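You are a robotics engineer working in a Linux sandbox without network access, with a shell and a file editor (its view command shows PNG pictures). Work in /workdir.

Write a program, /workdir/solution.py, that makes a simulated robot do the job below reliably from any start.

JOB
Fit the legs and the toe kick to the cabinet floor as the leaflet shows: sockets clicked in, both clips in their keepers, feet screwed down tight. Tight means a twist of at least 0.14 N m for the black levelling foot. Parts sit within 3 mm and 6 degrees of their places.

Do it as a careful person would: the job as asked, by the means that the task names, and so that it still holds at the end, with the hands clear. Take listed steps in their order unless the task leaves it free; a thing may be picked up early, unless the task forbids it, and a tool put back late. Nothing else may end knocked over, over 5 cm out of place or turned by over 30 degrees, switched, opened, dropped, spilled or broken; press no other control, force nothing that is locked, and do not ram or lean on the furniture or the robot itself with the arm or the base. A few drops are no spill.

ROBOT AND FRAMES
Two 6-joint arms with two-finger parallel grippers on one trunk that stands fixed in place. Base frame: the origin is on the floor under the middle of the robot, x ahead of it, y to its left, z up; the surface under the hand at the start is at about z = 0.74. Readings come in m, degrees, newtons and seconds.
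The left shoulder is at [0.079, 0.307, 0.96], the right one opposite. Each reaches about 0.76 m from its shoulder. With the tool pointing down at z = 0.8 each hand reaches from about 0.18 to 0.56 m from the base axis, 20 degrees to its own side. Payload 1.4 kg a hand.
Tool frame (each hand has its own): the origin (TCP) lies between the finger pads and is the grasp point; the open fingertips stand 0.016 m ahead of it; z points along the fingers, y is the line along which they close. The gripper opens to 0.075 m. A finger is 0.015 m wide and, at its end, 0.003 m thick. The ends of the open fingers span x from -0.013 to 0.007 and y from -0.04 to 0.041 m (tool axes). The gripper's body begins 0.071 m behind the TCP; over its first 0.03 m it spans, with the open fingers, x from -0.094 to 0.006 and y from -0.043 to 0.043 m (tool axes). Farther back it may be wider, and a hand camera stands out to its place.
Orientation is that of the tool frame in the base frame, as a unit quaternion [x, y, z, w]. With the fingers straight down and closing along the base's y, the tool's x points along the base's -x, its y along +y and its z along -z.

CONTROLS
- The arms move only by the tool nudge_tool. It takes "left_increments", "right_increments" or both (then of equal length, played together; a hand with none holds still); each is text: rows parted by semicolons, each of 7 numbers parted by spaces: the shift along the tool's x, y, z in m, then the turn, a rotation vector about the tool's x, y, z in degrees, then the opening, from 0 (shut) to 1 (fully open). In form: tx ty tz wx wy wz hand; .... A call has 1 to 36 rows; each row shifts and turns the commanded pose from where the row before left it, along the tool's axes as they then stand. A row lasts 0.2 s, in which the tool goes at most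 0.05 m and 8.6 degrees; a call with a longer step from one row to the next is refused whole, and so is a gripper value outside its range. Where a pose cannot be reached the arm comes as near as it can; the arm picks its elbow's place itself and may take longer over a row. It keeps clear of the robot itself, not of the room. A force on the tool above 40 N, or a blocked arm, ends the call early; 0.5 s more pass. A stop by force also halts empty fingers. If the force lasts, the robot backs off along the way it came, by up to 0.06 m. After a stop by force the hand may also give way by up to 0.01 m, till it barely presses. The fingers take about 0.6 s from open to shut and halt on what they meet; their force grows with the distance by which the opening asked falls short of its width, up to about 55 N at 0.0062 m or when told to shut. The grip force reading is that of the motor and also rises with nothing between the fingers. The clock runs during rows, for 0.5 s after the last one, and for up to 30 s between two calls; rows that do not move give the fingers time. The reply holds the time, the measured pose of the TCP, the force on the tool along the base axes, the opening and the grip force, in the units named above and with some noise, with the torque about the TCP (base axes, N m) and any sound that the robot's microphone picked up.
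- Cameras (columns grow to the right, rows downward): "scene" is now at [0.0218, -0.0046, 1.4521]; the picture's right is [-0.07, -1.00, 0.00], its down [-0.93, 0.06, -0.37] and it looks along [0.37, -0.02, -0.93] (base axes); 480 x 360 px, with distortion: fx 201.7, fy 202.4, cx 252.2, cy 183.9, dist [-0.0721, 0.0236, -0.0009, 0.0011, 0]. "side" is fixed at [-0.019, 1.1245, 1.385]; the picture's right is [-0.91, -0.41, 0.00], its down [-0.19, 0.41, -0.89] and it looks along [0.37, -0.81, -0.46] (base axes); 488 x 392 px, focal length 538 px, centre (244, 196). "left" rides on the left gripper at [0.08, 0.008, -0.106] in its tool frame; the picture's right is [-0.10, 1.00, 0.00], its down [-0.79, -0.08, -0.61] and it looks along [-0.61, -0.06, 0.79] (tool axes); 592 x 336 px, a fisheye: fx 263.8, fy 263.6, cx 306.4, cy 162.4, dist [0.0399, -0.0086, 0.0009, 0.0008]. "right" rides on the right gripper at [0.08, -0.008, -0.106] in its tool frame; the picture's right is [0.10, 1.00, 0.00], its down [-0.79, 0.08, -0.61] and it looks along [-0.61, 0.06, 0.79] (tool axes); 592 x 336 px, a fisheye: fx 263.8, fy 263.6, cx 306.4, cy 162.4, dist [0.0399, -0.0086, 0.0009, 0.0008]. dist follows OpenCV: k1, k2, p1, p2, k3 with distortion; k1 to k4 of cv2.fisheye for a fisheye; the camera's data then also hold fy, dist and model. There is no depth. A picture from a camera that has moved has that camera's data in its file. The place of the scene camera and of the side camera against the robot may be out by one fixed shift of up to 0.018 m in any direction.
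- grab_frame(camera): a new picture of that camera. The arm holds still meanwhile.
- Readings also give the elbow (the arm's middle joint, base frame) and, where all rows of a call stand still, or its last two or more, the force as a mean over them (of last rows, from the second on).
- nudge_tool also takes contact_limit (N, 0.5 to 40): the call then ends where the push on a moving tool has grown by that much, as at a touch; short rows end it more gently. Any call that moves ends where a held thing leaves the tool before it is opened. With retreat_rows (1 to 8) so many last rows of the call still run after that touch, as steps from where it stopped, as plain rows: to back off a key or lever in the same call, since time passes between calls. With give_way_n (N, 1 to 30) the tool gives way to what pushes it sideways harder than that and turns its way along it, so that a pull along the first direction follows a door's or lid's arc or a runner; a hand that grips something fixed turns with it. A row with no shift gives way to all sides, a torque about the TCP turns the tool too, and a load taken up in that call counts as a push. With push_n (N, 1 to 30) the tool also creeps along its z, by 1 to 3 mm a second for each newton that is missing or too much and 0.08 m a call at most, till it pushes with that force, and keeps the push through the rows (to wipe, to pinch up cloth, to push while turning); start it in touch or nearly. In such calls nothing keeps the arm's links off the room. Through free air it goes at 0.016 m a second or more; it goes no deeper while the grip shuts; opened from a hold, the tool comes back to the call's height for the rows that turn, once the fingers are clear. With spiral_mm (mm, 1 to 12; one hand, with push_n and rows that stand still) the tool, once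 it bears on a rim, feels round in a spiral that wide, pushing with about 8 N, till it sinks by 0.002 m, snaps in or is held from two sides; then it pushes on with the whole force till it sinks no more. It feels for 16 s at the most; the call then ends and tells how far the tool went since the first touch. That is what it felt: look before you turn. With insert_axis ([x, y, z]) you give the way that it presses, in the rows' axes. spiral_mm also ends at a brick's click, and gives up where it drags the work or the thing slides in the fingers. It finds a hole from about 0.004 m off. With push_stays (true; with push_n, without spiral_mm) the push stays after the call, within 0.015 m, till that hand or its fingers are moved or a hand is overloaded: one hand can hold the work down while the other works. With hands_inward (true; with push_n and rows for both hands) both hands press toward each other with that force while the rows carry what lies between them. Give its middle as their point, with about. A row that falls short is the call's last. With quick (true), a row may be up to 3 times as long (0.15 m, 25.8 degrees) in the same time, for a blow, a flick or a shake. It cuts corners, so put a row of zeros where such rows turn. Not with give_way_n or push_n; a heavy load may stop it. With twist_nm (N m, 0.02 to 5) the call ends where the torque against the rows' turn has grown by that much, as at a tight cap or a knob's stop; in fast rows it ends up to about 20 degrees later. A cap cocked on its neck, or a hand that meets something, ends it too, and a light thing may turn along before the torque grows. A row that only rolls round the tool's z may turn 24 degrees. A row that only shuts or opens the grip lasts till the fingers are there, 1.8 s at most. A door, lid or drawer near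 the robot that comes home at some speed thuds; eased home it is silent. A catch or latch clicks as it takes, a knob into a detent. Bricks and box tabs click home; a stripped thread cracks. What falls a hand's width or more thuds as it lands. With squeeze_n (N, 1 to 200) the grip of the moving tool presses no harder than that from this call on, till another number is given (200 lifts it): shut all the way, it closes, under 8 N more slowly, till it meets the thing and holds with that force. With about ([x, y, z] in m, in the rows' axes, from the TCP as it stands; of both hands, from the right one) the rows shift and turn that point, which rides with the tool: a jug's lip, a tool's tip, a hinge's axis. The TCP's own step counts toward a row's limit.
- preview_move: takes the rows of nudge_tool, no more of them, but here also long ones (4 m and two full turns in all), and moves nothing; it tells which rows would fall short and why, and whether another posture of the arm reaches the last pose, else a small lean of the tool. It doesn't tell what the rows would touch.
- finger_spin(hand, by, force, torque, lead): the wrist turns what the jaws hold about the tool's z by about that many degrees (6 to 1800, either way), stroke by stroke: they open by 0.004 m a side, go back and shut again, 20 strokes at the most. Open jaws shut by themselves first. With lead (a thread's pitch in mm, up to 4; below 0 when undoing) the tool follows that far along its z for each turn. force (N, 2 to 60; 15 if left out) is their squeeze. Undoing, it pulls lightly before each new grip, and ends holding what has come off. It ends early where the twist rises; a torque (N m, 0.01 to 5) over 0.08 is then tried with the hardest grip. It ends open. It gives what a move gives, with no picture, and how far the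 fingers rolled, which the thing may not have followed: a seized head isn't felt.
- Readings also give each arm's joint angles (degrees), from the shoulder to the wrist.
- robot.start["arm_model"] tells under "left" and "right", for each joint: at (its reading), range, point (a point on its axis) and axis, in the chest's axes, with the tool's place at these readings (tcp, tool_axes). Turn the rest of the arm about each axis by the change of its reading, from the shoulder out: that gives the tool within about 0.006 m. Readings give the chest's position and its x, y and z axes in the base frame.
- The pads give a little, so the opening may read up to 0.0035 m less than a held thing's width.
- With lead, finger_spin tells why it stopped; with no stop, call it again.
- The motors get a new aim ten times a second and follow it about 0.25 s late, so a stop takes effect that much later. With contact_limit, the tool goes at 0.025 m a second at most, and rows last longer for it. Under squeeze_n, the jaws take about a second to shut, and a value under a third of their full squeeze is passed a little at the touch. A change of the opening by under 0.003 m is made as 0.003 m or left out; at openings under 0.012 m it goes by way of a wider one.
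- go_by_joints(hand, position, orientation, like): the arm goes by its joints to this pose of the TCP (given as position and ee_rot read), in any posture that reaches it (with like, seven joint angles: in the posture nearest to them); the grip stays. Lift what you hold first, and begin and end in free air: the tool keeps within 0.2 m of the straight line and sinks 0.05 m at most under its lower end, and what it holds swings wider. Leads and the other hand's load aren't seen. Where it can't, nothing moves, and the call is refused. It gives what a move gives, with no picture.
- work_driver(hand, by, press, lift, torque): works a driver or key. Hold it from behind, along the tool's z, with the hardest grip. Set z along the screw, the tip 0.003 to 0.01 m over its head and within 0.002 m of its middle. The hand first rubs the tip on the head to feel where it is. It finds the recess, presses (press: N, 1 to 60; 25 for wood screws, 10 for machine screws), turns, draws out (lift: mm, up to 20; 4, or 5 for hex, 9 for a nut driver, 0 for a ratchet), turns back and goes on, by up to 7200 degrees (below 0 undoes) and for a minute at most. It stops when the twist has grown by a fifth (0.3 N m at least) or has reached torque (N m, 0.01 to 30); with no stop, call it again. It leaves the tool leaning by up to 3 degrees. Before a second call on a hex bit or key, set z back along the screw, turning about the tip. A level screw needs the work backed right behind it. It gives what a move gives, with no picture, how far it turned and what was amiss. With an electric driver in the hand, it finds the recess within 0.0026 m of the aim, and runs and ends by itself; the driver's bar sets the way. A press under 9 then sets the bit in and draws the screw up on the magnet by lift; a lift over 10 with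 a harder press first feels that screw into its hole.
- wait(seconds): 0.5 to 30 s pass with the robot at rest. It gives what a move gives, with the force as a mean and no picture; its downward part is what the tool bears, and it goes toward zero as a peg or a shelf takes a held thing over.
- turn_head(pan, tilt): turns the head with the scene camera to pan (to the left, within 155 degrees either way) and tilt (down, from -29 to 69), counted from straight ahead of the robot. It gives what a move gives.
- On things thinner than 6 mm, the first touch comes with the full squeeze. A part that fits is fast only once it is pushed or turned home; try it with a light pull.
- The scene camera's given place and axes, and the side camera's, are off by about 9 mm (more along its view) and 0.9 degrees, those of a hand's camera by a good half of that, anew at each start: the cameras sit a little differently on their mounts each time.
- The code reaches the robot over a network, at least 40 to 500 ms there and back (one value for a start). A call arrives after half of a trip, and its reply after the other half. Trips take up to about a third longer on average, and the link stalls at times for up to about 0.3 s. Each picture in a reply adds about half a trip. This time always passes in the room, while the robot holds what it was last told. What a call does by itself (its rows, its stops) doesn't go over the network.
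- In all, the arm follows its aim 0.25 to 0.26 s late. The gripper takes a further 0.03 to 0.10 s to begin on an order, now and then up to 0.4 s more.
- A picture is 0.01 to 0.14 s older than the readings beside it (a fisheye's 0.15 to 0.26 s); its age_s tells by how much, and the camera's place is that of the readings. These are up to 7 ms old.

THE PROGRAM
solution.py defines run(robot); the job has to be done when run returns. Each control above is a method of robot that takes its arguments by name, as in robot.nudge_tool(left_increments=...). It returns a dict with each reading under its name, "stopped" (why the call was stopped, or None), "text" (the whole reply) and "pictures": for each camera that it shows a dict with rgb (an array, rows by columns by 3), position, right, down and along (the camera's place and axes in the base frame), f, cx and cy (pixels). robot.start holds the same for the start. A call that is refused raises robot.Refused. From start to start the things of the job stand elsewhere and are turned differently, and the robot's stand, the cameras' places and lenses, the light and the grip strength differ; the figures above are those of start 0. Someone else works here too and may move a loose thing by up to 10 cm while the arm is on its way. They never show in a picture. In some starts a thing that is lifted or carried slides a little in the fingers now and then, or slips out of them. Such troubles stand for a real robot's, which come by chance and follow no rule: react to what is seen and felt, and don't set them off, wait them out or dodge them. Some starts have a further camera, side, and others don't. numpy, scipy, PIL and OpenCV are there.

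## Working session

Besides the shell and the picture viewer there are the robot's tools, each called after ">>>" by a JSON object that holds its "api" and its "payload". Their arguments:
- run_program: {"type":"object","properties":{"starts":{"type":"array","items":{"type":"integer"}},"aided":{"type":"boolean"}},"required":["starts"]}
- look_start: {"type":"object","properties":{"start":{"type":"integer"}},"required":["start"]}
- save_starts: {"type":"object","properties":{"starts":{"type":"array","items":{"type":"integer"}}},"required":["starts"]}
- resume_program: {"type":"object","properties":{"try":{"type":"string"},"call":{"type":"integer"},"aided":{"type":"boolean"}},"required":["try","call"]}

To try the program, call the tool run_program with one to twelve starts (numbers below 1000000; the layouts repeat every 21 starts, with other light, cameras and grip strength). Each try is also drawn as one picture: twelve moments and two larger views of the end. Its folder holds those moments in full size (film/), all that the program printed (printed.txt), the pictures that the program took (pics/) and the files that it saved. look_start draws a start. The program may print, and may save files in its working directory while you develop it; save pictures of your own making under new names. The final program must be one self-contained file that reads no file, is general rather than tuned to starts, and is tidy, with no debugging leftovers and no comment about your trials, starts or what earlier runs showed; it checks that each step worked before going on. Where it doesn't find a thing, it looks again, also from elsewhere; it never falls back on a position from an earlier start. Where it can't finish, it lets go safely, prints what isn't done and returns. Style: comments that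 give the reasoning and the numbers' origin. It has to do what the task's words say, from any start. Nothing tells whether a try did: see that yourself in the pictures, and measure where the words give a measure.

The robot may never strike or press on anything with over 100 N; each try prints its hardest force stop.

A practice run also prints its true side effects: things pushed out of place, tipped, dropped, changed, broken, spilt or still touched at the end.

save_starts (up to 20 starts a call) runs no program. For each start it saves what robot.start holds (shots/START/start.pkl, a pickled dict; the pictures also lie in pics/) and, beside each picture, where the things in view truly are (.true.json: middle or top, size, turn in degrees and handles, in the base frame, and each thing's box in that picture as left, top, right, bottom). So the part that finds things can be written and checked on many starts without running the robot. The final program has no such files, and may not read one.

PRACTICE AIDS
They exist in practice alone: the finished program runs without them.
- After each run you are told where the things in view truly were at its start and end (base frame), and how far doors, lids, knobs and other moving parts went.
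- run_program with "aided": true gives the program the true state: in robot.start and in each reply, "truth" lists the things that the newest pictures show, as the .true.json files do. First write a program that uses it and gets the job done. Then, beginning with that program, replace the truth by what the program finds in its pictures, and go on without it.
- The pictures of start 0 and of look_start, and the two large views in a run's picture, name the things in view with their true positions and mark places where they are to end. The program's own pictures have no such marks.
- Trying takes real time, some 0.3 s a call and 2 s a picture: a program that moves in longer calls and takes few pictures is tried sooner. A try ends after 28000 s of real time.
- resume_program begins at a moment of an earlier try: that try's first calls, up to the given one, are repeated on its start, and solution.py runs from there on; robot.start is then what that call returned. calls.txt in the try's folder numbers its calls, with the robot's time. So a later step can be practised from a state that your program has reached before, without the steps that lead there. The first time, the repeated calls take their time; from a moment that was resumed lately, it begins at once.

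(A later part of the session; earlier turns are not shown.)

```bash
cd /workdir; cat src/p4_kinds.py src/p5_world.py
```

```text
# ------------------------------------------------------------------------------------ grasps

# The middle of the pads' last 16 mm, in the tool frame: this point goes on the part.
PAD = mm(-2, 0, 8)
FULL_OPENING = 0.075


def grid(x, y, z, step):
    """Points that fill a box (mm)."""
    axes = [np.linspace(a, b, int(np.ceil(abs(b - a) / step)) + 1) for a, b in (x, y, z)]
    return mm(*itertools.product(*axes))


def finger_points():
    """Points on a finger's outside, closer together toward the tip."""
    sections = np.array(FINGER_SECTIONS)[::-1]
    rings = []
    for z in (16.5, 12.5, 7, 0, -9, -20, -32, -45, -57, -66):
        back, front, thick = (np.interp(z, sections[:, 0], sections[:, k]) for k in (1, 2, 3))
        rings.append(grid((back, front), (0, thick), (z, z), 7 if z > -10 else 22))
    return np.vstack(rings)


FINGER_POINTS = finger_points()
CAMERA_PLACE = mm(80, 0, -106)
# Housing, wrist motors, and the camera (a 24 mm cube, on either side) with its stalk.
BODY_POINTS = np.vstack([grid((-94, 12), (-46, 46), (-101, -68), 36),
                         grid((-80, -8), (-36, 36), (-195, -125), 36),
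                         grid((-120, -120), (-30, 30), (-195, -140), 60),
                         grid((30, 60), (0, 0), (-110, -110), 15),
                         carry(shift(CAMERA_PLACE) @ rot(1, -37.5),
                               grid((-12, 12), (-20, 20), (-24, 0), 24))])


def hand_points(opening):
    one = FINGER_POINTS + [0, opening / 2, 0]
    return np.vstack([one, one * [1, -1, 1], BODY_POINTS])


class Kind:
    """A kind of part: how it can lie and how it can be held.

    Order: how many turns about its z leave it the same (24 stands for round).
    Stroke: how far it goes down from its first touch to its seat (mm).
    Rests: (turn from upright, period of its heading, how unusual it is).
    Pinches: (heading of the closing line, point between the pads in mm, width in mm, cost);
    those that cost more than 1 are too weak for fitting and serve to bring a part nearer.
    """

    def __init__(self, name, shape, count, order, stroke, rests, pinches):
        self.name, self.shape, self.count, self.stroke = name, shape, count, stroke / 1000
        self.alike = rot(2, np.arange(order) * 360 / order)
        self.rests = [(shift(-carry(R, shape.points)[:, 2].min() * UP) @ R, period, unusual)
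                      for R, period, unusual in rests]
        self.points = np.vstack([run[0] for solid in shape.solids
                                 for run in solid.edges(UP, max(0.008, shape.radius / 12))])
        hulls = [ConvexHull(solid.points).equations for solid in shape.solids]
        grasps, widths, costs = [], [], []
        for (heading, point, width, cost), flip in itertools.product(pinches, (0, 180)):
            if (heading + flip) % 360 >= 360 / order:
                continue
            # Every way round the closing line on which the hand itself is clear of the part.
            ring = hand_pose(mm(*point), heading + flip - 90, np.arange(-180, 180, 7.5)) @ shift(-PAD)
            cloud = carry(ring, hand_points(width / 1000 + 0.004))
            inside = [(cloud @ h[:, :3].T + h[:, 3]).max(-1).min(-1) < 0.0007 for h in hulls]
            for grasp in ring[~np.any(inside, 0)]:
                grasps.append(grasp)
                widths.append(width / 1000)
                costs.append(cost)
        self.grasps, self.widths, self.costs = np.array(grasps), np.array(widths), np.array(costs)

    def held_as(self, X, width):
        """This kind with only the one grasp in which a hand has it."""
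        kind = copy.copy(self)
        kind.grasps, kind.widths, kind.costs = inverse(X)[None], np.array([width]), np.zeros(1)
        return kind

    def poses(self, step):
        """Its resting poses on a level at the origin, each with how unusual it is."""
        return [(rot(2, heading) @ R, unusual) for R, period, unusual in self.rests
                for heading in np.arange(0, period, step)]


LEVEL = np.eye(4)
# A socket balances on its pegs or leans on them and the plate's edge, by 31 degrees.
SOCKETS = Kind("socket", SOCKET, 4, 2, 11,
               [(LEVEL, 180, 0), (rot(0, 31), 360, 0.02), (rot(0, 92), 360, 0.08), (rot(0, 180), 180, 0.08)],
               [(0, (0, 0, 18), 42.4, 0), (90, (0, 0, 17), 42.4, 0.3)]
               + [(0, (0, y, 18), 42.4, 3) for y in (-14, 14)]
               + [(90, (x, 0, 18), 42.4, 3) for x in (-14, 14)])
LEGS = Kind("leg", LEG, 4, 4, 16,
            [(LEVEL, 90, 0), (rot(0, 180), 90, 0.08)]
            + [(rot(0, 90) @ rot(2, roll), 360, 0.08) for roll in (0, 30, 60)],
            [(heading, (0, 0, 56), 32, 0) for heading in range(0, 90, 15)])
# A foot stands on its stud, or leans on stud and rim by 45 degrees.
FEET = Kind("foot", FOOT, 4, 24, 14.6,
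            [(LEVEL, 1, 0), (rot(0, 45), 360, 0.05), (rot(0, 90), 360, 0.08), (rot(0, 180), 1, 0.1)],
            [(0, (0, 0, 24.5), 47.6, 0)])
CLIPS = Kind("clip", CLIP, 2, 1, 62,
             [(LEVEL, 360, 0), (rot(0, 180), 360, 0.08)]
             + [(rot(1, 90 * side) @ rot(2, 15 * side), 360, 0.08) for side in (1, -1)],
             [(heading, (0, 0, 12.5), 42.6, abs(heading) / 60) for heading in range(-45, 46, 15)]
             + [(0, (0, -36, 13), 20, 2)])
BOARDS = Kind("toe kick", BOARD, 1, 1, 0,
              [(LEVEL, 360, 0)],
              [(90, (x, 0, z), 16, abs(x) / 40 + (z - 60) / 60) for x in (-24, -12, 0, 12, 24) for z in (60, 72)])
SMALL_KINDS = (SOCKETS, LEGS, FEET, CLIPS)
LEAFLET_ORDER = (SOCKETS, LEGS, BOARDS, CLIPS, FEET)


class Thing:
    """A part. X is its pose in its holder: the base (None), a hand or the panel."""

    def __init__(self, kind, X, cov, seen_from):
        self.kind, self.X, self.cov, self.holder = kind, X, cov, None
        self.seen_from, self.seen_in, self.done = seen_from, None, False

    @property
    def pose(self):
        return self.X if self.holder is None else self.holder.pose @ self.X

    @property
    def middle(self):
        return carry(self.pose, self.kind.shape.middle)

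    @property
    def heading(self):
        return np.degrees(np.arctan2(self.pose[1, 0], self.pose[0, 0]))

    @property
    def tip(self):
        """Its lower end, in its holder's frame."""
        return carry(self.X, self.kind.shape.points[:, 2].min() * UP)

    def put(self, pose):
        self.X = pose if self.holder is None else inverse(self.holder.pose) @ pose

    def hand_to(self, holder):
        pose, self.holder = self.pose, holder
        self.put(pose)


# ------------------------------------------------------------------------------- calibration

class Calibration:
    """A Kalman filter over all that is off: for each arm its base, its joints' fixed errors,
    their errors that come and go with the posture, and the camera's mount; the head camera's
    mount; and the panel's pose. It also stands for the panel as the holder of fitted parts."""

    SIZE = 60
    FIXED = {"left": slice(0, 6), "right": slice(24, 30)}
    PASSING = {"left": slice(6, 12), "right": slice(30, 36)}
    BASE = {"left": slice(12, 18), "right": slice(36, 42)}
    MOUNT = {"left": slice(18, 24), "right": slice(42, 48), "scene": slice(48, 54)}
    PLACE = slice(54, 60)
    # Degrees. The task gives 2 to 6 at the fingertips; nearly all of it sits in the wrist.
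    FIXED_SPREAD = np.array([0.5, 0.6, 0.6, 3, 3, 3])
    PASSING_SPREAD = np.array([0.07, 0.1, 0.1, 0.18, 0.18, 0.18])

    def __init__(self):
        self.x, self.P, self.panel = np.zeros(self.SIZE), np.zeros((self.SIZE,) * 2), None
        self.last_joints = {}
        for name in SIDES:
            self.restart(self.FIXED[name], np.diag(self.FIXED_SPREAD ** 2))
            self.restart(self.PASSING[name], np.diag(self.PASSING_SPREAD ** 2))
            self.restart(self.BASE[name], spread((12, 4, 4), (0.4, 0.5, 0.2)))
            self.restart(self.MOUNT[name], spread((3, 3, 6), 0.4))
        self.restart(self.MOUNT["scene"], spread((9, 9, 14), 0.9))

    def restart(self, part, cov):
        self.x[part] = self.P[part] = self.P[:, part] = 0
        self.P[part, part] = cov

    def set_panel(self, X):
        self.panel = X
        self.restart(self.PLACE, spread((20, 20, 1), (0.1, 0.1, 3)))

    def loosen_panel(self, millimetres, degrees):
        self.P[self.PLACE, self.PLACE] += spread((millimetres, millimetres, 0), (0, 0, degrees))

    @property
    def pose(self):
        return self.panel @ twist(self.x[self.PLACE])

    def offsets(self, name, x=None):
        x = self.x if x is None else x
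        return x[self.FIXED[name]] + x[self.PASSING[name]]

    def base(self, name, x=None):
        at = shoulder(SIDES[name])
        return shift(at) @ twist((self.x if x is None else x)[self.BASE[name]]) @ shift(-at)

    def correction(self, name, q, x=None):
        """What turns a pose as read into the true one."""
        read, true = tool_at(SIDES[name], [q, q + self.offsets(name, x)])
        return self.base(name, x) @ true @ inverse(read)

    def mounted(self, view, x=None):
        return view.given @ twist((self.x if x is None else x)[self.MOUNT[view.name]])

    def camera(self, view, x=None):
        if view.name not in SIDES:
            return self.mounted(view, x)
        return self.correction(view.name, view.joints, x) @ self.mounted(view, x)

    def panel_in(self, view, x):
        return inverse(self.camera(view, x)) @ self.panel @ twist(x[self.PLACE])

    def base_in(self, view, x):
        return inverse(self.camera(view, x))

    def tool_in(self, view, x=None):
        return inverse(self.mounted(view, x)) @ view.tool

    def moved(self, name, q):
        """The passing errors are forgotten over some 30 degrees of travel."""
        keep = np.exp(-0.02 - norm(q - self.last_joints.get(name, q)) / 30)
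        part = self.PASSING[name]
        self.last_joints[name] = q
        self.x[part] *= keep
        self.P[part] *= keep
        self.P[:, part] *= keep
        self.P[part, part] += (1 - keep ** 2) * np.diag(self.PASSING_SPREAD ** 2)

    def strained(self, name):
        """Under load the joints give way behind their sensors, by up to a degree."""
        self.P[self.PASSING[name], self.PASSING[name]] += np.diag((5 * self.PASSING_SPREAD) ** 2)

    def linear(self, predict, view, x):
        X, H = predict(view, x), np.zeros((6, self.SIZE))
        parts = [table[view.name] for table in (self.FIXED, self.PASSING, self.BASE, self.MOUNT)
                 if view.name in table]
        for k in np.r_[(*parts, self.PLACE)]:
            D = inverse(X) @ predict(view, x + 1e-6 * np.eye(self.SIZE)[k])
            H[:, k] = D[[0, 1, 2, 2, 0, 1], [3, 3, 3, 1, 2, 0]] / 1e-6
        return X, H

    def expect(self, predict, view):
        """The pose in the camera that predict gives, and its covariance."""
        X, H = self.linear(predict, view, self.x)
        return X, H @ self.P @ H.T

    def learn(self, predict, view, fit):
        # Neighbouring edge points share their errors, hence half the information and a floor.
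        noise = np.linalg.inv(fit.info / 2 + np.eye(6)) + spread_in(spread(0.15, 0.04), fit.X)
        x = self.x
        for _ in range(3):
            X, H = self.linear(predict, view, x)
            gain = self.P @ H.T @ np.linalg.inv(H @ self.P @ H.T + noise)
            before, x = x, self.x + gain @ (untwist(inverse(X) @ fit.X) + H @ (x - self.x))
            if np.abs(H @ (x - before)).max() < 0.005:
                break
        rest = np.eye(self.SIZE) - gain @ H
        self.x, self.P = x, rest @ self.P @ rest.T + gain @ noise @ gain.T
        view.pose = self.camera(view)


# ------------------------------------------------------------------------------- height maps
# Seen from above, in cells of 2 mm; rows run along x.

CELL, MAP_CORNER, MAP_SHAPE = 0.002, np.array([-0.1, -0.85]), (575, 850)
MAP_XY = MAP_CORNER + CELL * np.stack(np.indices(MAP_SHAPE), -1)
# The slab that carries the arms; it can overhang the table.
PLATFORM = Shape([box((-74, 166), (-430, 430), (797, 857), BLACK)], DARK)


def cells(points):
    k = ((points[..., :2] - MAP_CORNER) / CELL + 0.5).astype(np.int32)
    return np.clip(k[..., 0], 0, MAP_SHAPE[0] - 1), np.clip(k[..., 1], 0, MAP_SHAPE[1] - 1)


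def largest(mask):
    _, labels, stats, _ = cv2.connectedComponentsWithStats(mask.astype(np.uint8))
    return labels == 1 + stats[1:, cv2.CC_STAT_AREA].argmax() if len(stats) > 1 else labels > 0


def filled(mask):
    """The convex hull of a mask."""
    out = np.zeros(mask.shape, np.uint8)
    if mask.any():
        cv2.fillConvexPoly(out, cv2.convexHull(cv2.findNonZero(mask.astype(np.uint8))), 1)
    return out > 0


def stamp(heights, shape, X):
    """Raise a height map to the tops of a shape's solids."""
    for solid in shape.solids:
        points = carry(X, solid.points)
        hull = cv2.convexHull(np.stack(cells(points)[::-1], -1))
        x, y, w, h = cv2.boundingRect(hull)
        patch = cv2.fillConvexPoly(np.zeros((h, w), np.float32), hull - np.int32([x, y]),
                                   float(points[:, 2].max()))
        np.maximum(heights[y:y + h, x:x + w], patch, out=heights[y:y + h, x:x + w])


class Obstacles:
    """A height map, widened by each of some clearances."""

    CLEARANCES = (0.002, 0.004, 0.008, 0.014, 0.022)

    def __init__(self, heights):
        self.maps = []
        for step in np.diff((0,) + self.CLEARANCES):
            heights = cv2.dilate(heights, disc(round(step / CELL)))
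            self.maps.append(heights)

    def level(self, points, margin):
        """How many of the clearances each cloud keeps while it stays a margin above the map."""
        rows, columns = cells(points)
        flat, z = rows * MAP_SHAPE[1] + columns, points[..., 2] - margin
        level, alive = np.zeros(len(points), int), np.arange(len(points))
        for heights in self.maps:
            alive = alive[(z[alive] > heights.ravel()[flat[alive]]).all(-1)]
            level[alive] += 1
        return level


# ------------------------------------------------------------------------------------- scene

class Scene:
    """What is known of the table, and the ways to learn it from pictures."""

    def __init__(self, robot):
        self.robot, self.calibration = robot, Calibration()
        self.arms, self.things, self.mats = {}, [], {}
        self.mat = self.fixed = None
        self.snapped, self.last_loss = False, np.array([0.2, 0, TABLE])

    @property
    def panel(self):
        return self.calibration.pose

    def loose(self, kind=None):
        return [t for t in self.things if t.holder is None and kind in (None, t.kind)]

    def missing(self):
        return [k for k in LEAFLET_ORDER if sum(t.kind is k for t in self.things) < k.count]

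    def heights(self, without=()):
        heights = self.fixed.copy()
        stamp(heights, PANEL, self.panel)
        for thing in self.things:
            if thing not in without and thing.holder in (None, self.calibration):
< truncated lines 346-366 >
...EL)] + [(t.kind.shape, t.pose) for t in self.things if t not in without]
        if self.calibration.panel is not None and PANEL not in without:
            posed.append((PANEL, self.panel))
        return posed

    def bodies(self, view, without=()):
        """All that is known to stand in a picture, posed in its camera's frame."""
        posed = [(shape, inverse(view.pose) @ X) for shape, X in self.standing(without)]
        if view.name in SIDES:
            tool = self.calibration.tool_in(view)
            posed.append((HOUSING, tool))
            posed += [(FINGERS[s], tool @ shift([0, s * view.width / 2, 0])) for s in FINGERS]
        return [(shape, X) for shape, X in posed if carry(X, shape.middle)[2] > -shape.radius]

    # -- calibrating

    def see_fingers(self, view):
        """The fingers' place in the picture tells how the camera sits on its mount."""
        X, cov = self.calibration.expect(self.calibration.tool_in, view)
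        fit = best_fit(view, finger_pair(view.width), X, cov + spread(0.3, 0.1), [(HOUSING, X)], 10)
        if fit.quality > 0.45:
            self.calibration.learn(self.calibration.tool_in, view, fit)

    def see_platform(self, view):
        """The robot's own platform tells how the head camera sits."""
        X, cov = self.calibration.expect(self.calibration.base_in, view)
        fit = max((Fit(view, PLATFORM, X, 1.5 * cov, seed=seed) for seed in range(8)), key=lambda f: f.score)
        if fit.quality > 0.5:
            self.calibration.learn(self.calibration.base_in, view, fit)

    def fit_panel(self, view, slack=(0.3, 0.05)):
        X, cov = self.calibration.expect(self.calibration.panel_in, view)
        cov = 1.5 * cov + spread((slack[0], slack[0], 0.3), (0.05, 0.05, slack[1]))
        return best_fit(view, PANEL, X, cov, self.bodies(view, [PANEL]), 5, enough=0.55)

    def see_panel(self, view):
        """Calibrate on the panel, allowing for a shove if it is not where it was.
        None if too little of it can show in this picture."""
        for slack in ((0.3, 0.05), (4, 1.5)):
            fit = self.fit_panel(view, slack)
            if fit.outline.weight.sum() < 40:
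                return None
            if fit.quality > 0.45 and fit.score > 0.4:
                if slack[0] > 1:
                    self.calibration.loosen_panel(*slack)
                self.calibration.learn(self.calibration.panel_in, view, fit)
                return True
        return False

    # -- the whole table, from the head

    def from_above(self, view, layer, z):
        """A layer of the picture as a map of the level z."""
        uv = view.show(np.dstack([MAP_XY, np.full(MAP_SHAPE, z)])).astype(np.float32)
        return cv2.remap(layer.astype(np.float32), uv, None, cv2.INTER_LINEAR)

    def map_mat(self, view):
        """The mat, and the leaflet: the large white area that reaches into it from behind."""
        green = np.uint8(self.from_above(view, view.classes[MAT], TABLE) > 0.5)
        green = cv2.morphologyEx(green, cv2.MORPH_OPEN, disc(6))
        mat = filled(green & largest(cv2.dilate(green, disc(30))))
        # It may go on for some 6 cm where the platform hides it.
        hidden = self.from_above(view, view.cover([(PLATFORM, inverse(view.pose))], 3), TABLE) > 0.5
        mat |= hidden & np.roll(mat, -30, 0)
        white = (self.from_above(view, view.classes[WHITE], TABLE) > 0.5) & mat & (MAP_XY[..., 0] > 0.4)
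        self.leaflet = np.uint8(filled(largest(cv2.morphologyEx(np.uint8(white), cv2.MORPH_CLOSE, disc(3)))))
        self.mat = cv2.erode(np.uint8(mat), disc(5)) > cv2.dilate(self.leaflet, disc(3))

    def find_panel(self, view):
        """The best match of a wooden rectangle, then the way round that suits its holes."""
        wood = self.from_above(view, view.classes[WOOD], TABLE + PANEL_THICKNESS) * self.mat
        wood, matches = wood[::2, ::2].astype(np.float32), []
        for heading in range(0, 180, 3):
            x, y, _ = np.abs(carry(rot(2, -heading), grid((-240, 240), (-240, 240), (0, 0), 4))).T
            outside = np.maximum(x - 0.19, y - 0.12).reshape(121, 121)
            match = cv2.filter2D(wood, -1, np.float32(np.where(outside < 0, 1, -1.0 * (outside < 0.016))))
            matches.append((match.max(), heading, np.unravel_index(match.argmax(), match.shape)))
        _, heading, cell = max(matches)
        X = shift([*MAP_XY[::2, ::2][cell], TABLE + PANEL_THICKNESS]) @ rot(2, heading)
        holes = mm(*((x + peg, y, 0) for x, y in SOCKET_PLACES for peg in (-24, 24)))
        cov, others = spread((4, 4, 8), (0.7, 0.7, 1.5)), self.bodies(view, [PANEL, *self.things])
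        fit = best_fit(view, PANEL, inverse(view.pose) @ X, cov, others)
        if self.calibration.panel is None:
            half = min(rot(2, [0, 180]),
                       key=lambda R: lookup(view.tone, view.pixels(carry(fit.X @ R, holes)))[:, 0].sum())
        else:
            half = min(rot(2, [0, 180]), key=lambda R: gap(X @ R, self.panel)[1])
        fit = best_fit(view, PANEL, fit.X @ half, cov, others)
        if fit.quality < 0.35:
            raise Trouble("the panel is not to be seen")
        self.calibration.set_panel(X @ half)
        self.calibration.learn(self.calibration.panel_in, view, fit)

    def map_fixtures(self, view):
        """Heights of what never moves: the table, the wooden holders, leaflet and platform."""
        self.fixed = np.full(MAP_SHAPE, TABLE, np.float32)
        wood = view.classes[WOOD] * ~view.cover(self.bodies(view, self.loose(SOCKETS) + self.loose(FEET)), 3)
        wood = ((self.from_above(view, wood, TABLE + 0.012) > 0.5) & self.mat).astype(np.uint8)
        wood = cv2.morphologyEx(cv2.morphologyEx(wood, cv2.MORPH_OPEN, disc(3)), cv2.MORPH_CLOSE, disc(13))
        # The sockets' rack is broad and 14 mm high, the feet's channel narrow and 19 mm.
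        rack = cv2.dilate(cv2.morphologyEx(wood, cv2.MORPH_OPEN, disc(14)), disc(8))
        self.fixed += wood * np.where(rack, 0.014, 0.019)
        # The leaflet leans back by about 35 degrees and is 0.25 m high.
        behind = np.cumsum(cv2.dilate(self.leaflet, disc(2)), 0) * CELL
        behind = np.where(behind > 0, np.cumsum(behind > 0, 0) * CELL, 0)
        self.fixed += np.where(behind > 0, np.minimum(0.02 + 1.7 * behind, 0.3), 0)
        stamp(self.fixed, PLATFORM, LEVEL)

    # -- single things

    def see(self, view, thing, *slacks, least=0.42):
        """Measure a thing near its known pose. True if the picture bears it out. A wider slack
        is tried unless a narrower one has fitted plainly, and has to fit distinctly better."""
        guess, best = inverse(view.pose) @ thing.pose, None
        for slack in slacks:
            fit = best_fit(view, thing.kind.shape, guess, thing.cov + slack, self.bodies(view, [thing]), 3)
            # The board is glossy and takes on the colours around it.
            if fit.score > least and fit.support > 15 and fit.colours()[0] > (0.3 if thing.kind is BOARDS else 0.6):
                best, least = (fit, thing.cov + slack), fit.score + 0.05
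                if fit.score > 0.68:
                    break
        if best:
            fit, cov = best
            thing.put(view.pose @ fit.X)
            thing.cov = fit.narrowed(cov)
            thing.seen_from, thing.seen_in = norm(fit.X[:3, 3]), view
        return bool(best)

    def see_standing(self, view, thing, millimetres, degrees):
        """Measure a thing that is known to stand upright on the table or the panel."""
        X = thing.pose
        thing.put(shift([*X[:2, 3], self.support(X[:3, 3])]) @ rot(2, thing.heading))
        thing.cov[2:5] = thing.cov[:, 2:5] = 0
        return self.see(view, thing, spread((millimetres, millimetres, 0.5), (0.15, 0.15, degrees)), least=0.5)

    def unhidden(self, eye, thing, bodies):
        """Which of a thing's points these bodies leave in sight of an eye."""
        points = carry(inverse(eye) @ thing.pose, thing.kind.points)
        return cast([(shape, inverse(eye) @ X) for shape, X in bodies], unit(points))[0] > norm(points) - 0.003

    def in_view(self, view, thing):
        """The share of a thing that nothing known hides and that lies inside the picture."""
        points = carry(inverse(view.pose) @ thing.pose, thing.kind.points)
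        bodies = [(shape, view.pose @ X) for shape, X in self.bodies(view, [thing])]
        return (self.unhidden(view.pose, thing, bodies) & view.inside(view.pixels(points)) & (points[:, 2] > 0)).mean()

    def has_left(self, view, thing):
        """Whether a thing's place is in plain view and lacks its colour."""
        mask = view.silhouette(thing.kind.shape, inverse(view.pose) @ thing.pose) > 0
        return self.in_view(view, thing) > 0.6 and view.likeness(thing.kind.shape)[mask].mean() < 0.45

    def resting_slack(self, thing, millimetres, degrees):
        """Doubt about a resting thing: mostly in its place and heading."""
        return spread_in(spread((millimetres, millimetres, 1.5), (1, 1, degrees)),
                         inverse(upright(thing.pose)))

    def review(self, view, near=0.42):
        """Measure again the loose things in plain view, forget those that are not there, and
        find those that are missing."""
        for thing in sorted(self.loose(), key=lambda t: norm(t.middle - view.pose[:3, 3])):
            distance = norm(thing.middle - view.pose[:3, 3])
            shown = self.in_view(view, thing) if distance < near else 0
            if thing.kind is BOARDS:
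                if shown > 0.2:
                    self.see_standing(view, thing, 3, 1)
            # Kind and rest are decided anew whenever the camera has come much nearer.
            elif shown > 0.8 and (distance < 0.7 * thing.seen_from
                                  or not self.see(view, thing, self.resting_slack(thing, 2.5, 3), least=0.5)):
                self.things.remove(thing)
        self.find(view, SMALL_KINDS, near)
        # A leg, foot or clip that seems nearly upright is so exactly, as nothing could prop it.
        for thing in self.loose():
            if thing.seen_in is view and thing.kind in (LEGS, FEET, CLIPS) and tilt(thing.pose) < 9:
                middle = thing.kind.shape.middle
                thing.put(shift(thing.middle) @ rot(2, thing.heading) @ shift(-middle))

    def find(self, view, kinds, near):
        """Explain the blobs of these kinds' colours that no known thing accounts for."""
        uv = np.dstack(np.meshgrid(*(np.arange(1.5, n, 4) for n in view.size)))
        ground = view.on_level(uv, TABLE + 0.015)
        allowed = self.mat[cells(ground)] & view.inside(uv, 0) & (norm(ground - view.pose[:3, 3]) < near + 0.15)
        allowed = np.kron(allowed, np.ones((4, 4), bool)) \
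            & ~view.cover(self.bodies(view, [] if kinds == (BOARDS,) else [PANEL]), 2)
        tried = np.zeros_like(allowed)
        likeness = np.max([view.likeness(k.shape) for k in kinds], 0)
        for _ in range(24):
            mask = cv2.morphologyEx(np.uint8((likeness > 0.5) & allowed & ~tried), cv2.MORPH_OPEN,
                                    disc(3 if view.fisheye else 1))
            blob = largest(mask)
            if not blob.any():
                return
            centre = np.argwhere(blob).mean(0)[::-1]
            reach = norm(view.on_level(centre, TABLE + 0.02) - view.pose[:3, 3])
            # The smallest part, a clip on its side, shows some 900 square mm.
            small = blob.sum() * (reach / view.focal[0]) ** 2 < 4e-4
            thing = None if small or reach > near else self.explain(view, blob, allowed, kinds)
            if thing is None:
                tried |= blob
                continue
            thing.seen_in = view
            self.add(thing)
            allowed &= ~view.cover([(thing.kind.shape, inverse(view.pose) @ thing.pose)], 2)
            if kinds == (BOARDS,):
                return

    def add(self, thing):
        """Two things cannot share a place; and one too many means that another has gone."""
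        for old in self.loose():
            if norm(old.middle - thing.middle) < (0.06 if old.seen_from > 0.6 > thing.seen_from
                                                  and old.kind is thing.kind else 0.025):
                self.things.remove(old)
        self.things.append(thing)

    def explain(self, view, blob, allowed, kinds):
        """The kind and resting pose that best explain a blob, or a part of it."""
        x, y, w, h = cv2.boundingRect(np.uint8(blob))
        centre, to_camera = np.argwhere(blob).mean(0)[::-1], inverse(view.pose)
        floor = self.support(view.on_level(centre, TABLE + 0.03))
        others, fits = self.bodies(view), []
        for kind in kinds:
            shape, likeness = kind.shape, view.likeness(kind.shape)
            if (likeness[blob] > 0.7).mean() < 0.15:
                continue
            pixels = view.focal[0] / norm(view.on_level(centre, floor + 0.04) - view.pose[:3, 3])
            half = int(1.25 * shape.radius * pixels) + 2
            votes = np.pad((2 * likeness - 1) * allowed, half).astype(np.float32)
            window, matches = votes[y:y + h + 2 * half, x:x + w + 2 * half], []
            for R, unusual in kind.poses(3 if kind is BOARDS else 15):
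                middle = carry(R, shape.middle)

                def pose_at(uv):
                    return shift(view.on_level(uv, floor + middle[2]) - middle) @ R

                template = view.silhouette(shape, to_camera @ pose_at(centre), centre - half, (2 * half + 1,) * 2)
                match = cv2.matchTemplate(window, np.float32(template), cv2.TM_CCORR)
                _, most, _, at = cv2.minMaxLoc(match)
                matches.append((most / blob.sum() - unusual, unusual, pose_at(np.add(at, (x, y)) * 1.0)))
            chosen = []
            for value, unusual, X in sorted(matches, key=lambda m: -m[0]):
                if len(chosen) < 4 and all(min(gap(X @ S, Y)[1] for S in kind.alike) > 22 for Y in chosen):
                    chosen.append(X)
                    fits.append((value, unusual, kind, X))
        best = None
        for value, unusual, kind, X in sorted(fits, key=lambda f: -f[0])[:7]:
            turn = 2 if kind is BOARDS else 7
            cov = spread_in(spread((3, 3, 4), (2, 2, turn)), inverse(upright(X) @ shift(kind.shape.middle)))
            fit = Fit(view, kind.shape, to_camera @ X, cov, others, 3)
            share, shown, shading = fit.colours()
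            mask = view.silhouette(kind.shape, fit.X) * allowed
            value = ((2 * view.likeness(kind.shape) - 1) * mask).sum() / blob.sum()
            value = 0.7 * value + fit.score + 0.5 * share + 0.3 * shading - unusual
            if fit.score > 0.42 and share > 0.7 and shown > 0.55 and fit.support > 10 + 15 * view.fisheye \
                    and (best is None or value > best[0]):
                best = value, Thing(kind, view.pose @ fit.X, fit.narrowed(cov), norm(fit.X[:3, 3]))
```

```bash
cd /workdir; sed -n 198,228p src/p5_world.py; cat src/p6_arm.py src/p7_survey.py
```

```text
    def heights(self, without=()):
        heights = self.fixed.copy()
        stamp(heights, PANEL, self.panel)
        for thing in self.things:
            if thing not in without and thing.holder in (None, self.calibration):
                stamp(heights, thing.kind.shape, thing.pose)
        return heights

    def support(self, point):
        """Height of the level on which a thing at this point would rest."""
        x, y, _ = np.abs(carry(inverse(self.panel), point))
        return self.panel[2, 3] if x < 0.19 and y < 0.12 else TABLE

    def picture(self, name):
        view = View(self.robot.grab_frame(camera=name)["pictures"][name], self.mats.get(name))
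        view.name, self.mats[name] = name, view.mat
        if name in SIDES:
            arm = self.arms[name]
            view.joints, view.tool, view.width = arm.joints, arm.read_pose, arm.width
            self.calibration.moved(name, arm.joints)
        view.pose = self.calibration.camera(view)
        return view

    def standing(self, without=()):
        """All that is known, with its pose."""
        posed = [(PLATFORM, LEVEL)] + [(t.kind.shape, t.pose) for t in self.things if t not in without]
        if self.calibration.panel is not None and PANEL not in without:
            posed.append((PANEL, self.panel))
        return posed



# -------------------------------------------------------------------------------------- arms

# N m per radian, from the joints' deflection under known loads.
STIFFNESS = np.array([330, 330, 370, 13.5, 13, 8])


class Arm:
    """One arm. Aim is the pose last commanded and read_pose the one that the motors tell;
    pose is where the tool truly is, as far as the calibration knows."""

    def __init__(self, name, scene):
        self.name, self.side, self.scene = name, SIDES[name], scene
        self.read(scene.robot.start)
        self.aim, self.opening, self.lead = self.read_pose, FULL_OPENING, np.zeros(6)
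        self.load_width = 0

    def read(self, reply):
        def value(key):
            return np.array(reply[f"{self.name}_{key}"], float)

        self.read_pose = shift(value("position"))
        self.read_pose[:3, :3] = Rotation.from_quat(value("ee_rot")).as_matrix()
        q, s = value("joint angles"), self.side
        self.joints = np.array([-s * q[0], q[1], q[3], q[4], s * (q[5] - 90), s * q[6]])
        self.width, self.force = float(value("gripper_width")), value("force")
        self.torque = value("ft_torque")

    @property
    def pose(self):
        return self.scene.calibration.correction(self.name, self.joints) @ self.read_pose

    def joints_at(self, M):
        """The joint readings at which the tool truly is at M."""
        calibration = self.scene.calibration
        return joints_for(self.side, inverse(calibration.base(self.name)) @ M) - calibration.offsets(self.name)

    def pose_at(self, q):
        calibration = self.scene.calibration
        return calibration.base(self.name) @ tool_at(self.side, q + calibration.offsets(self.name))

    def call(self, control, **arguments):
        reply = getattr(self.scene.robot, control)(**arguments)
        for arm in self.scene.arms.values():
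            arm.read(reply)
        self.scene.snapped |= "snap" in reply["text"]
        return reply

    def send(self, aims, opening=None, rest=0, **options):
        """Command these poses in turn, then some rows of rest. The reply's "short" tells
        whether the call ended early."""
        self.opening = self.opening if opening is None else min(opening, FULL_OPENING)
        steps, last = [], self.aim
        for aim in aims:
            distance, angle = gap(last, aim)
            # A row may go 0.05 m and 8.6 degrees.
            for pose in between(last, aim, 1 + int(max(distance / 0.04, angle / 8))):
                steps.append(untwist(inverse(last) @ pose))
                last = pose
        steps += [np.zeros(6)] * rest
        for k in range(0, len(steps), 36):
            rows = "; ".join("%.5f %.5f %.5f %.3f %.3f %.3f %.4f"
                             % (*d[:3], *np.degrees(d[3:]), self.opening / FULL_OPENING)
                             for d in steps[k:k + 36])
            reply = self.call("nudge_tool", **{self.name + "_increments": rows}, **options)
            reply["short"] = bool(reply["stopped"]) or "out of reach" in reply["text"]
            if reply["short"]:
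                last = self.read_pose
                break
        self.aim = last
        thing = self.load
        if thing and not self.opening and (self.width < self.load_width - 0.008 or "left the tool" in reply["text"]):
            self.scene.things.remove(thing)
            self.scene.last_loss = self.pose[:3, 3]
            raise Trouble(f"the {thing.kind.name} slipped out of the fingers")
        return reply

    def as_read(self, M):
        return inverse(self.scene.calibration.correction(self.name, self.joints_at(M))) @ M

    def follow(self, poses, opening=None, rest=1):
        """Go through true poses in free air."""
        reply = self.send([self.as_read(M) for M in poses], opening, rest)
        if reply["short"]:
            raise Trouble(f"the {self.name} arm was stopped on its way: {reply['stopped'] or 'out of reach'}")

    def off(self, goal, point):
        """What is missing to a goal: the shift of a point of the tool, and the turn (base axes)."""
        pose = self.pose
        return np.r_[carry(goal, point) - carry(pose, point), untwist(goal @ inverse(pose))[3:]]

    def nudged(self, motion, point):
        """The aim after such a motion."""
        centre = carry(self.aim, point)
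        return shift(centre) @ twist(motion) @ shift(-centre) @ self.aim

    def settle(self, goal, point=PAD, within=0.001, degrees=1.0, tries=6):
        """Friction leaves the tool millimetres from its aim: move the aim until it is there."""
        for _ in range(tries):
            off = self.off(goal, point)
            if norm(off[:2]) < within and abs(off[2]) < 0.0015 and np.degrees(norm(off[3:])) < degrees:
                return True
            if self.send([self.nudged(off, point)], rest=1)["short"]:
                break
        return False

    def anchor(self, pose):
        """Note how far the aim has to lead, against friction and weight, to be at this true pose."""
        self.lead = joints_for(self.side, self.aim) - self.joints_at(pose)

    def bent(self, pose, point, force, torque=(0, 0, 0)):
        """The aim at which the soft joints, held at a true pose, exert a force at a point of the
        tool and a torque (base axes)."""
        q = self.joints_at(pose)
        bend = jacobian(self.side, q, point).T @ np.r_[force, torque] / STIFFNESS
        return tool_at(self.side, q + self.lead + np.degrees(bend))

    def work(self, point, moves, opening=None, rest=1, **options):
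        """Go through true poses, each with the loads that the tool is to exert there."""
        return self.send([self.bent(pose, point, *loads) for pose, *loads in moves], opening, rest, **options)

    # -- finding a way

    @property
    def load(self):
        return next((thing for thing in self.scene.things if thing.holder is self), None)

    def points(self, opening):
        """Points of the hand and of what it holds, in the tool frame."""
        if self.load is None:
            return hand_points(opening)
        return np.vstack([hand_points(self.width), carry(self.load.X, self.load.kind.points)])

    def clearance(self, tools, opening, obstacles):
        """The level of clearance that the empty hand has at each of these poses."""
        hand = hand_points(opening)
        # The robot keeps clear of its platform by its own readings, not by the truth.
        x, _, z = carry(tool_at(self.side, self.joints_at(tools)), hand).T
        edge, _, top = PLATFORM.points.max(0)
        return obstacles.level(carry(tools, hand), 0.001) * ~((x < edge + 0.001) & (z < top)).any(0)

    def route(self, goal, opening):
        """A way up and out of the present pose, across by the joints, and down to the goal."""
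        obstacles = Obstacles(self.scene.heights())
        points = np.vstack([self.points(opening), self.points(self.opening)])

        def ways_out(M):
            outward = unit((M[:3, 3] - shoulder(self.side)) * [1, 1, 0])
            for up, out in itertools.product((0, 0.025, 0.05, 0.08, 0.12, 0.17, 0.23),
                                             (0, -0.04, -0.09, -0.15, 0.04, 0.09)):
                way = np.array(between(M, shift(up * UP + out * outward) @ M, 6 if up or out else 1))
                q = self.joints_at(way)
                # Straight up nothing can be in the way.
                if joint_room(q).min() > min(1, joint_room(self.joints_at(M)) - 0.01) and (
                        not out or obstacles.level(carry(way, points), 0.004).min() >= 2):
                    yield up + 1.5 * abs(out), list(way), q[-1]

        pairs = sorted(itertools.product(ways_out(self.pose), list(ways_out(goal))),
                       key=lambda pair: pair[0][0] + pair[1][0])
        for margin, level in ((0.025, 5), (0.012, 3)):
            for (_, up, first), (_, down, last) in pairs:
                across = self.pose_at(np.linspace(first, last, 3 + int(np.abs(last - first).max() / 2)))
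                if obstacles.level(carry(across, points), margin).min() >= level:
                    return thinned([self.pose, *up, *across, *down[::-1], goal])
        raise Trouble(f"no free way for the {self.name} hand")

    def travel(self, goal, opening=None):
        """Go to a pose in free air; the other arm gets out of the way first."""
        for other in self.scene.arms.values():
            if other is not self and gap(goal, self.home)[0] > 0.01:
                other.park()
        opening = self.opening if opening is None else opening
        self.follow(self.route(goal, opening), opening, rest=2)

    @property
    def home(self):
        """Beside the robot, out of the head camera's view of the table."""
        return hand_pose((0.16, 0.52 * self.side, 1.0), 60 * self.side, 0)

    @property
    def parked(self):
        return gap(self.pose, self.home)[0] < 0.04

    def park(self):
        if not self.parked:
            self.travel(self.home)

    def view_points(self, point, distance, obstacles):
        """Poses at which the tool points at a place from a distance, with their costs and rolls.
        That puts the place into the half of the picture that the fingers leave free."""
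        headings, pitches, nearer = (a.ravel() for a in np.meshgrid(
            np.arange(-180, 180, 15), np.arange(-20, 61, 10), (0, 0.05, 0.1, 0.16)))
        poses = hand_pose(point, headings, pitches) @ shift(np.outer(distance + nearer, -UP))
        q = self.joints_at(poses)
        cost = (pitches / 40) ** 2 + 12 * nearer + np.abs(q[:, 4]) / 60 + np.abs(q[:, 5]) / 200
        fit = np.flatnonzero(joint_room(q) > 6)
        fit = fit[obstacles.level(carry(poses[fit], self.points(FULL_OPENING)), 0.03) == 5]
        return poses[fit], cost[fit], q[fit, 5]


def thinned(poses):
    """As few of the poses as keep the steps within a row's length; corners stay."""
    kept = [poses[0]]
    for before, pose, after in zip(poses, poses[1:], poses[2:]):
        distance, angle = gap(kept[-1], after)
        so_far, on = pose[:3, 3] - kept[-1][:3, 3], after[:3, 3] - pose[:3, 3]
        if distance > 0.035 or angle > 7.5 or (min(norm(so_far), norm(on)) > 0.001
                                               and unit(so_far) @ unit(on) < 0.8):
            kept.append(pose)
    return kept[1:] + [poses[-1]]


# ------------------------------------------------------------------------------------ survey

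class Survey(Scene):
    """The scene together with the arms that go and look at it."""

    def __init__(self, robot):
        super().__init__(robot)
        self.arms = {name: Arm(name, self) for name in SIDES}

    def look(self, arm):
        view = self.picture(arm.name)
        self.see_panel(view)
        self.review(view)
        return view

    def views(self, point, distance, thing=None, count=3):
        """Hand pictures of a place, each from another side, the best first. If a thing is
        given, from where the others hide little of it."""
        obstacles, choices, eyes = Obstacles(self.heights()), [], []
        for arm in self.arms.values():
            poses, costs, _ = arm.view_points(point, distance, obstacles)
            for k in np.argsort(costs)[:40 * (arm.load is None)]:
                eye = carry(poses[k], CAMERA_PLACE)
                hidden = 0 if thing is None else 1 - self.unhidden(shift(eye), thing, self.standing([thing])).mean()
                choices.append((costs[k] + 6 * hidden + 0.6 * arm.parked, eye, arm, poses[k]))
        for _, eye, arm, pose in sorted(choices, key=lambda choice: choice[0]):
            if len(eyes) < count and all(norm(eye - used) > 0.08 for used in eyes):
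                eyes.append(eye)
                arm.travel(pose, FULL_OPENING)
                view = self.picture(arm.name)
                self.see_panel(view)
                yield view

    def overview(self):
        for arm in self.arms.values():
            arm.park()
        return self.picture("scene")

    def begin(self):
        # The hands start well above the table and go outward and back from there.
        for arm in self.arms.values():
            ends = joints_for(arm.side, np.array([arm.aim, arm.home]))
            arm.follow(thinned(tool_at(arm.side, np.linspace(*ends, 30))))
        self.robot.turn_head(pan=0, tilt=62)
        view = self.picture("scene")
        self.see_platform(view)
        self.map_mat(view)
        self.find_panel(view)
        self.map_fixtures(view)
        for arm in self.arms.values():
            self.calibrate(arm)
        # Now that the hands have placed the panel, the head's picture can be placed by it.
        view.pose = self.calibration.camera(view)
        self.map_mat(view)
        self.find(view, (BOARDS,), 2)
        self.find(view, SMALL_KINDS, 2)
        self.map_fixtures(view)
        self.inspect()

    def calibrate(self, arm):
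        """Views of the panel with the wrist turned three ways sort out the joints' errors."""
        for roll in (0, 70, -70):
            poses, costs, rolls = arm.view_points(self.panel[:3, 3] + mm(-30, 60 * arm.side, 0), 0.19,
                                                  Obstacles(self.heights()))
            arm.travel(poses[np.argmin(costs + np.abs(rolls - roll) / 15)])
            view = self.picture(arm.name)
            self.see_fingers(view)
            self.see_panel(view)

    def inspect(self):
        """Take a closer look at what only the head has seen, from the right to the left."""
        for _ in range(14):
            rough = [t for t in self.loose() if t.seen_from > 0.6 and t.kind is not BOARDS]
            if not rough:
                return
            thing = min(rough, key=lambda t: t.middle[1])
            near = [t.middle for t in rough if norm(t.middle - thing.middle) < 0.16]
            for view in self.views(np.mean(near, 0), 0.16, count=1):
                self.review(view)
            thing.seen_from = min(thing.seen_from, 0.59)

    def look_round(self):
        """See from the head what has changed on the table."""
        view = self.overview()
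        if not self.see_panel(view):
            self.find_panel(view)
            self.inspect_panel()
        self.things = [t for t in self.things if t.holder is not None or not self.has_left(view, t)]
        if BOARDS in self.missing():
            self.find(view, (BOARDS,), 2)
        self.find(view, SMALL_KINDS, 2)
        self.inspect()

    def inspect_panel(self):
        for _ in self.views(self.panel[:3, 3], 0.19, count=2):
            pass

    def search(self, kind):
        """Go over the table with the hand cameras until a loose part of this kind shows."""
        places = [p for p in grid((220, 660), (-520, 520), (750, 750), 220) if self.mat[cells(p)]]
        for point in sorted(places, key=lambda p: norm(p - self.last_loss)):
            for view in self.views(point, 0.14, count=1):
                self.review(view)
                if kind is BOARDS:
                    self.find(view, (BOARDS,), 0.6)
            if self.loose(kind):
                return
        raise Trouble(f"no {kind.name} is to be found")
```

```bash
cd /workdir; cat src/p8_plan.py; cat ed.py g.sh tp.py
```

```text
# ---------------------------------------------------------------------------------- planning

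HOVER = 0.05
# By how much the fingers stand wider than the part as they come and go.
GAPE = 0.014
# The cost of keeping none, one, ... all of the clearances from the things around.
CROWDING = np.array([np.inf, 5, 1.6, 0.6, 0.2, 0])


class Access:
    """For a part at a pose: what each grasp (columns) costs each arm (rows), and its tool pose."""

    def __init__(self, arms, kind, pose, obstacles, lift=HOVER):
        self.pose, self.widths = pose, kind.widths
        tools = pose @ kind.alike[:, None] @ kind.grasps
        lean = 180 - tilt(tools)
        costs = np.full((len(arms),) + lean.shape, np.inf)
        for cost, arm in zip(costs, arms):
            near = np.nonzero(lean < 62)
            q = arm.joints_at(tools[near])
            room = np.minimum(joint_room(q), joint_room(arm.joints_at(shift(lift * UP) @ tools[near])))
            # The wrist is soft, so a leaning tool presses badly; at the end of a range it
            # cannot correct its place.
            value = (lean[near] / 30) ** 2 + 6 / np.maximum(room, 1) + (q[:, 5] / 200) ** 2
            for width in np.unique(kind.widths):
                k = np.flatnonzero((room > 2) & (kind.widths[near[1]] == width))
                chosen = near[0][k], near[1][k]
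                cost[chosen] = value[k] + CROWDING[arm.clearance(tools[chosen], width + GAPE, obstacles)]
        self.costs = costs.min(1)
        self.tools = tools[costs.argmin(1), np.arange(len(kind.grasps))]


class Move:
    """One pick and place: the tool's poses at both ends, and where the part is to be."""

    def __init__(self, arms, thing, start, target, costs):
        self.index = np.unravel_index(costs.argmin(), costs.shape)
        self.thing, self.arm, self.cost = thing, arms[self.index[0]], costs[self.index]
        self.pick, self.place, self.target = start.tools[self.index], target.tools[self.index], target.pose
        self.width, self.final = start.widths[self.index[1]], False


def cheapest(moves, complaint):
    if not any(np.isfinite(move.cost) for move in moves):
        raise Trouble(complaint)
    return min(moves, key=lambda move: move.cost)


class Planner(Survey):
    def seats(self, kind):
        """Poses of the fitted parts in the panel's frame."""
        if kind is BOARDS:
            return [shift(mm(0, -99.8, 0))]
        height = {SOCKETS: 0, LEGS: 6, CLIPS: 22, FEET: 84 - 14.6}[kind]
        return [shift(mm(x, y, height)) for x, y in SOCKET_PLACES[-kind.count:]]

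    def spots(self, thing, heights):
        """Free, level places where a part can be put down to be taken in another way."""
        kind, found = thing.kind, []
        floor = np.where(self.mat, heights, 9).astype(np.float32)
        if kind is not BOARDS:
            for seat in self.seats(SOCKETS):
                stamp(floor, Shape([box((-50, 50), (-40, 40), (0, 99), BLACK)], DARK), self.panel @ seat)
            stamp(floor, BOARD, self.panel @ self.seats(BOARDS)[0])
        points = grid((200, 640), (-480, 480), (0, 0), 20)
        for R in rot(2, np.arange(0, 360 / len(kind.alike), 15 if kind is BOARDS else 45)):
            R, taken = R @ kind.rests[0][0], []
            outline = carry(R, kind.points)[::3]
            around = np.vstack([outline + step for step in grid((-14, 14), (-14, 14), (0, 0), 14)])
            under = floor[cells(points[:, None] + around)]
            # The middle of the table first, as both hands reach it.
            for k in sorted(np.flatnonzero(np.ptp(under, axis=1) < 0.002),
                            key=lambda k: norm(points[k] - [0.38, 0, 0])):
                if under[k].max() < self.support(points[k]) + 0.002 and len(taken) < 14 \
                        and all(norm(points[k] - p) > 0.085 for p in taken):
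                    taken.append(points[k])
                    found.append(shift(points[k] + self.support(points[k]) * UP) @ R)
        return found

    def access(self, thing):
        """The grasps of a loose part where it lies."""
        # A part that is measured as sunk into the table shows that the table is that much lower.
        sunk = max(0, TABLE - carry(thing.pose, thing.kind.points)[:, 2].min())
        start = Access(self.arms.values(), thing.kind, thing.pose, Obstacles(self.heights([thing]) - sunk))
        # A hand that already hovers over a part keeps to its plan unless another is far better.
        for costs, tools, arm in zip(start.costs, start.tools, self.arms.values()):
            costs += np.minimum(norm((shift(HOVER * UP) @ tools - arm.pose)[:, :3].reshape(-1, 12)
                                     * np.tile([1, 1, 1, 10], 3)), 1)
        return start

    def plan_aside(self, thing):
        """The cheapest move of a part, loose or held, to some free spot near it."""
        arm, heights = thing.holder, self.heights([thing])
        arms = [arm] if arm else list(self.arms.values())
        kind = thing.kind.held_as(thing.X, arm.load_width) if arm else thing.kind
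        start, obstacles, moves = None if arm else self.access(thing), Obstacles(heights), []
        for X in self.spots(thing, heights):
            stage = Access(arms, kind, X, obstacles)
            costs = stage.costs + kind.costs + 5 * norm(X[:3, 3] - thing.middle) + (0 if arm else start.costs)
            moves.append(Move(arms, thing, start or stage, stage, costs))
        return cheapest(moves, f"there is no way to put the {kind.name} aside")

    def in_the_way(self, kind, seat):
        """A loose part that lies on a seat or within a finger's breadth of it, if any."""
        place = cKDTree(carry(self.panel @ seat, kind.points)[:, :2])
        return next((thing for thing in self.loose() if thing.kind is not kind
                     and place.query(carry(thing.pose, thing.kind.points)[:, :2])[0].min() < 0.015), None)

    def plan(self, kind, seat):
        """The first move of the cheapest way to bring one of the loose parts to its seat."""
        arms = list(self.arms.values())
        goal = Access(arms, kind, seat, Obstacles(self.heights()), kind.stroke + 0.025)
        to_go = 2 * goal.costs + np.where(kind.costs > 1, np.inf, kind.costs)
        if not np.isfinite(to_go).any():
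            raise Trouble(f"no hand reaches the seat of the {kind.name}")
        starts, moves = {}, []
        for thing in self.loose(kind):
            start = starts[thing] = self.access(thing)
            moves.append(Move(arms, thing, start, goal, start.costs + to_go))
            moves[-1].final = True
        if moves and min(move.cost for move in moves) < to_go.min() + 5:
            return min(moves, key=lambda move: move.cost)

        # Putting a part down on the way costs 4; twice is the most that is planned for.
        for thing, start in starts.items():
            if not np.isfinite(start.costs).any():
                continue
            heights = self.heights([thing])
            obstacles = Obstacles(heights)
            stages = [Access(arms, kind, X, obstacles) for X in self.spots(thing, heights)]
            onward = to_go
            for _ in range(2):
                values = [stage.costs + kind.costs + 4 + (stage.costs + onward).min() for stage in stages]
                onward = np.min([to_go, *values], 0)
            moves += [Move(arms, thing, start, stage, start.costs + value) for stage, value in zip(stages, values)]
            if min(move.cost for move in moves) < to_go.min() + 10:
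                break
        return cheapest(moves, f"no {kind.name} can be taken")
import glob
def sub(a,b,n=1):
    fs=[f for f in glob.glob('/workdir/src/p*.py') if a in open(f).read()]
    assert len(fs)==1,(fs,a)
    s=open(fs[0]).read(); assert n==0 or s.count(a)==n,(s.count(a),a); open(fs[0],'w').write(s.replace(a,b))
def cut(a,b,new):
    """replace from the start of a up to (not including) b"""
    fs=[f for f in glob.glob('/workdir/src/p*.py') if a in open(f).read()]
    assert len(fs)==1,(fs,a)
    s=open(fs[0]).read(); i=s.index(a); j=len(s) if b is None else s.index(b,i+1); open(fs[0],'w').write(s[:i]+new+s[j:])
#!/bin/bash
# g.sh [run] [pattern]: marked lines of the newest (or given) run
r=${1:-$(ls runs | sort | tail -1)}
for d in runs/$r*; do echo "== $d"; grep -E "${2:->>|call [0-9]+ [nfw]|Trace|Error|Trouble|CHECK}" $d/log.txt | sed 's/  */ /g; s/\[ /[/g; s/ \]/]/g' | cut -c1-${W:-200} | tail -${N:-150}; done
from rv import *
import time
def hp(M,arm):
    q=arm.joints_at(M); return 'lean%.0f room%.0f roll%.0f'%(180-tilt(M),joint_room(q),q[5])
for run in sys.argv[1:]:
    S=Planner(Fake()); restore(S,undump(rdir(run)+'/survey.gz')); print('=====',run,S.panel[:2,3]*1000,yaw(S.panel))
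    for a in S.arms.values(): a.joints=joints_for(a.side,a.home); a.read_pose=a.home
    for kind in (SOCKETS,LEGS,BOARDS,CLIPS,FEET):
        for seat in sorted(S.seats(kind),key=lambda X:-(S.panel@X)[0,3]):
            out=[];t0=time.time()
            for _ in range(4):
                try: m=S.plan(kind,S.panel@seat)
                except Trouble as e:
                    out.append('FAIL '+str(e))
                    if S.loose(kind): t=S.loose(kind)[0]; out.append(str(t.middle*1000)); t.put(S.panel@seat); t.hand_to(S.calibration)
                    break
                out.append('%s c%.1f w%d %s -> %s%s'%(m.arm.name[0],m.cost,kind.costs[m.index[1]],hp(m.pick,m.arm),hp(m.place,m.arm),'' if m.final else ' at %s'%np.round(m.target[:2,3]*100).astype(int)))
                m.thing.put(m.target)
                if m.final: m.thing.hand_to(S.calibration); break
            if len(out)>1 or m.cost>8 or os.environ.get('V'): print(kind.name,np.round((S.panel@seat)[:2,3]*100).astype(int),' | '.join(out),'%.1fs'%(time.time()-t0))
```

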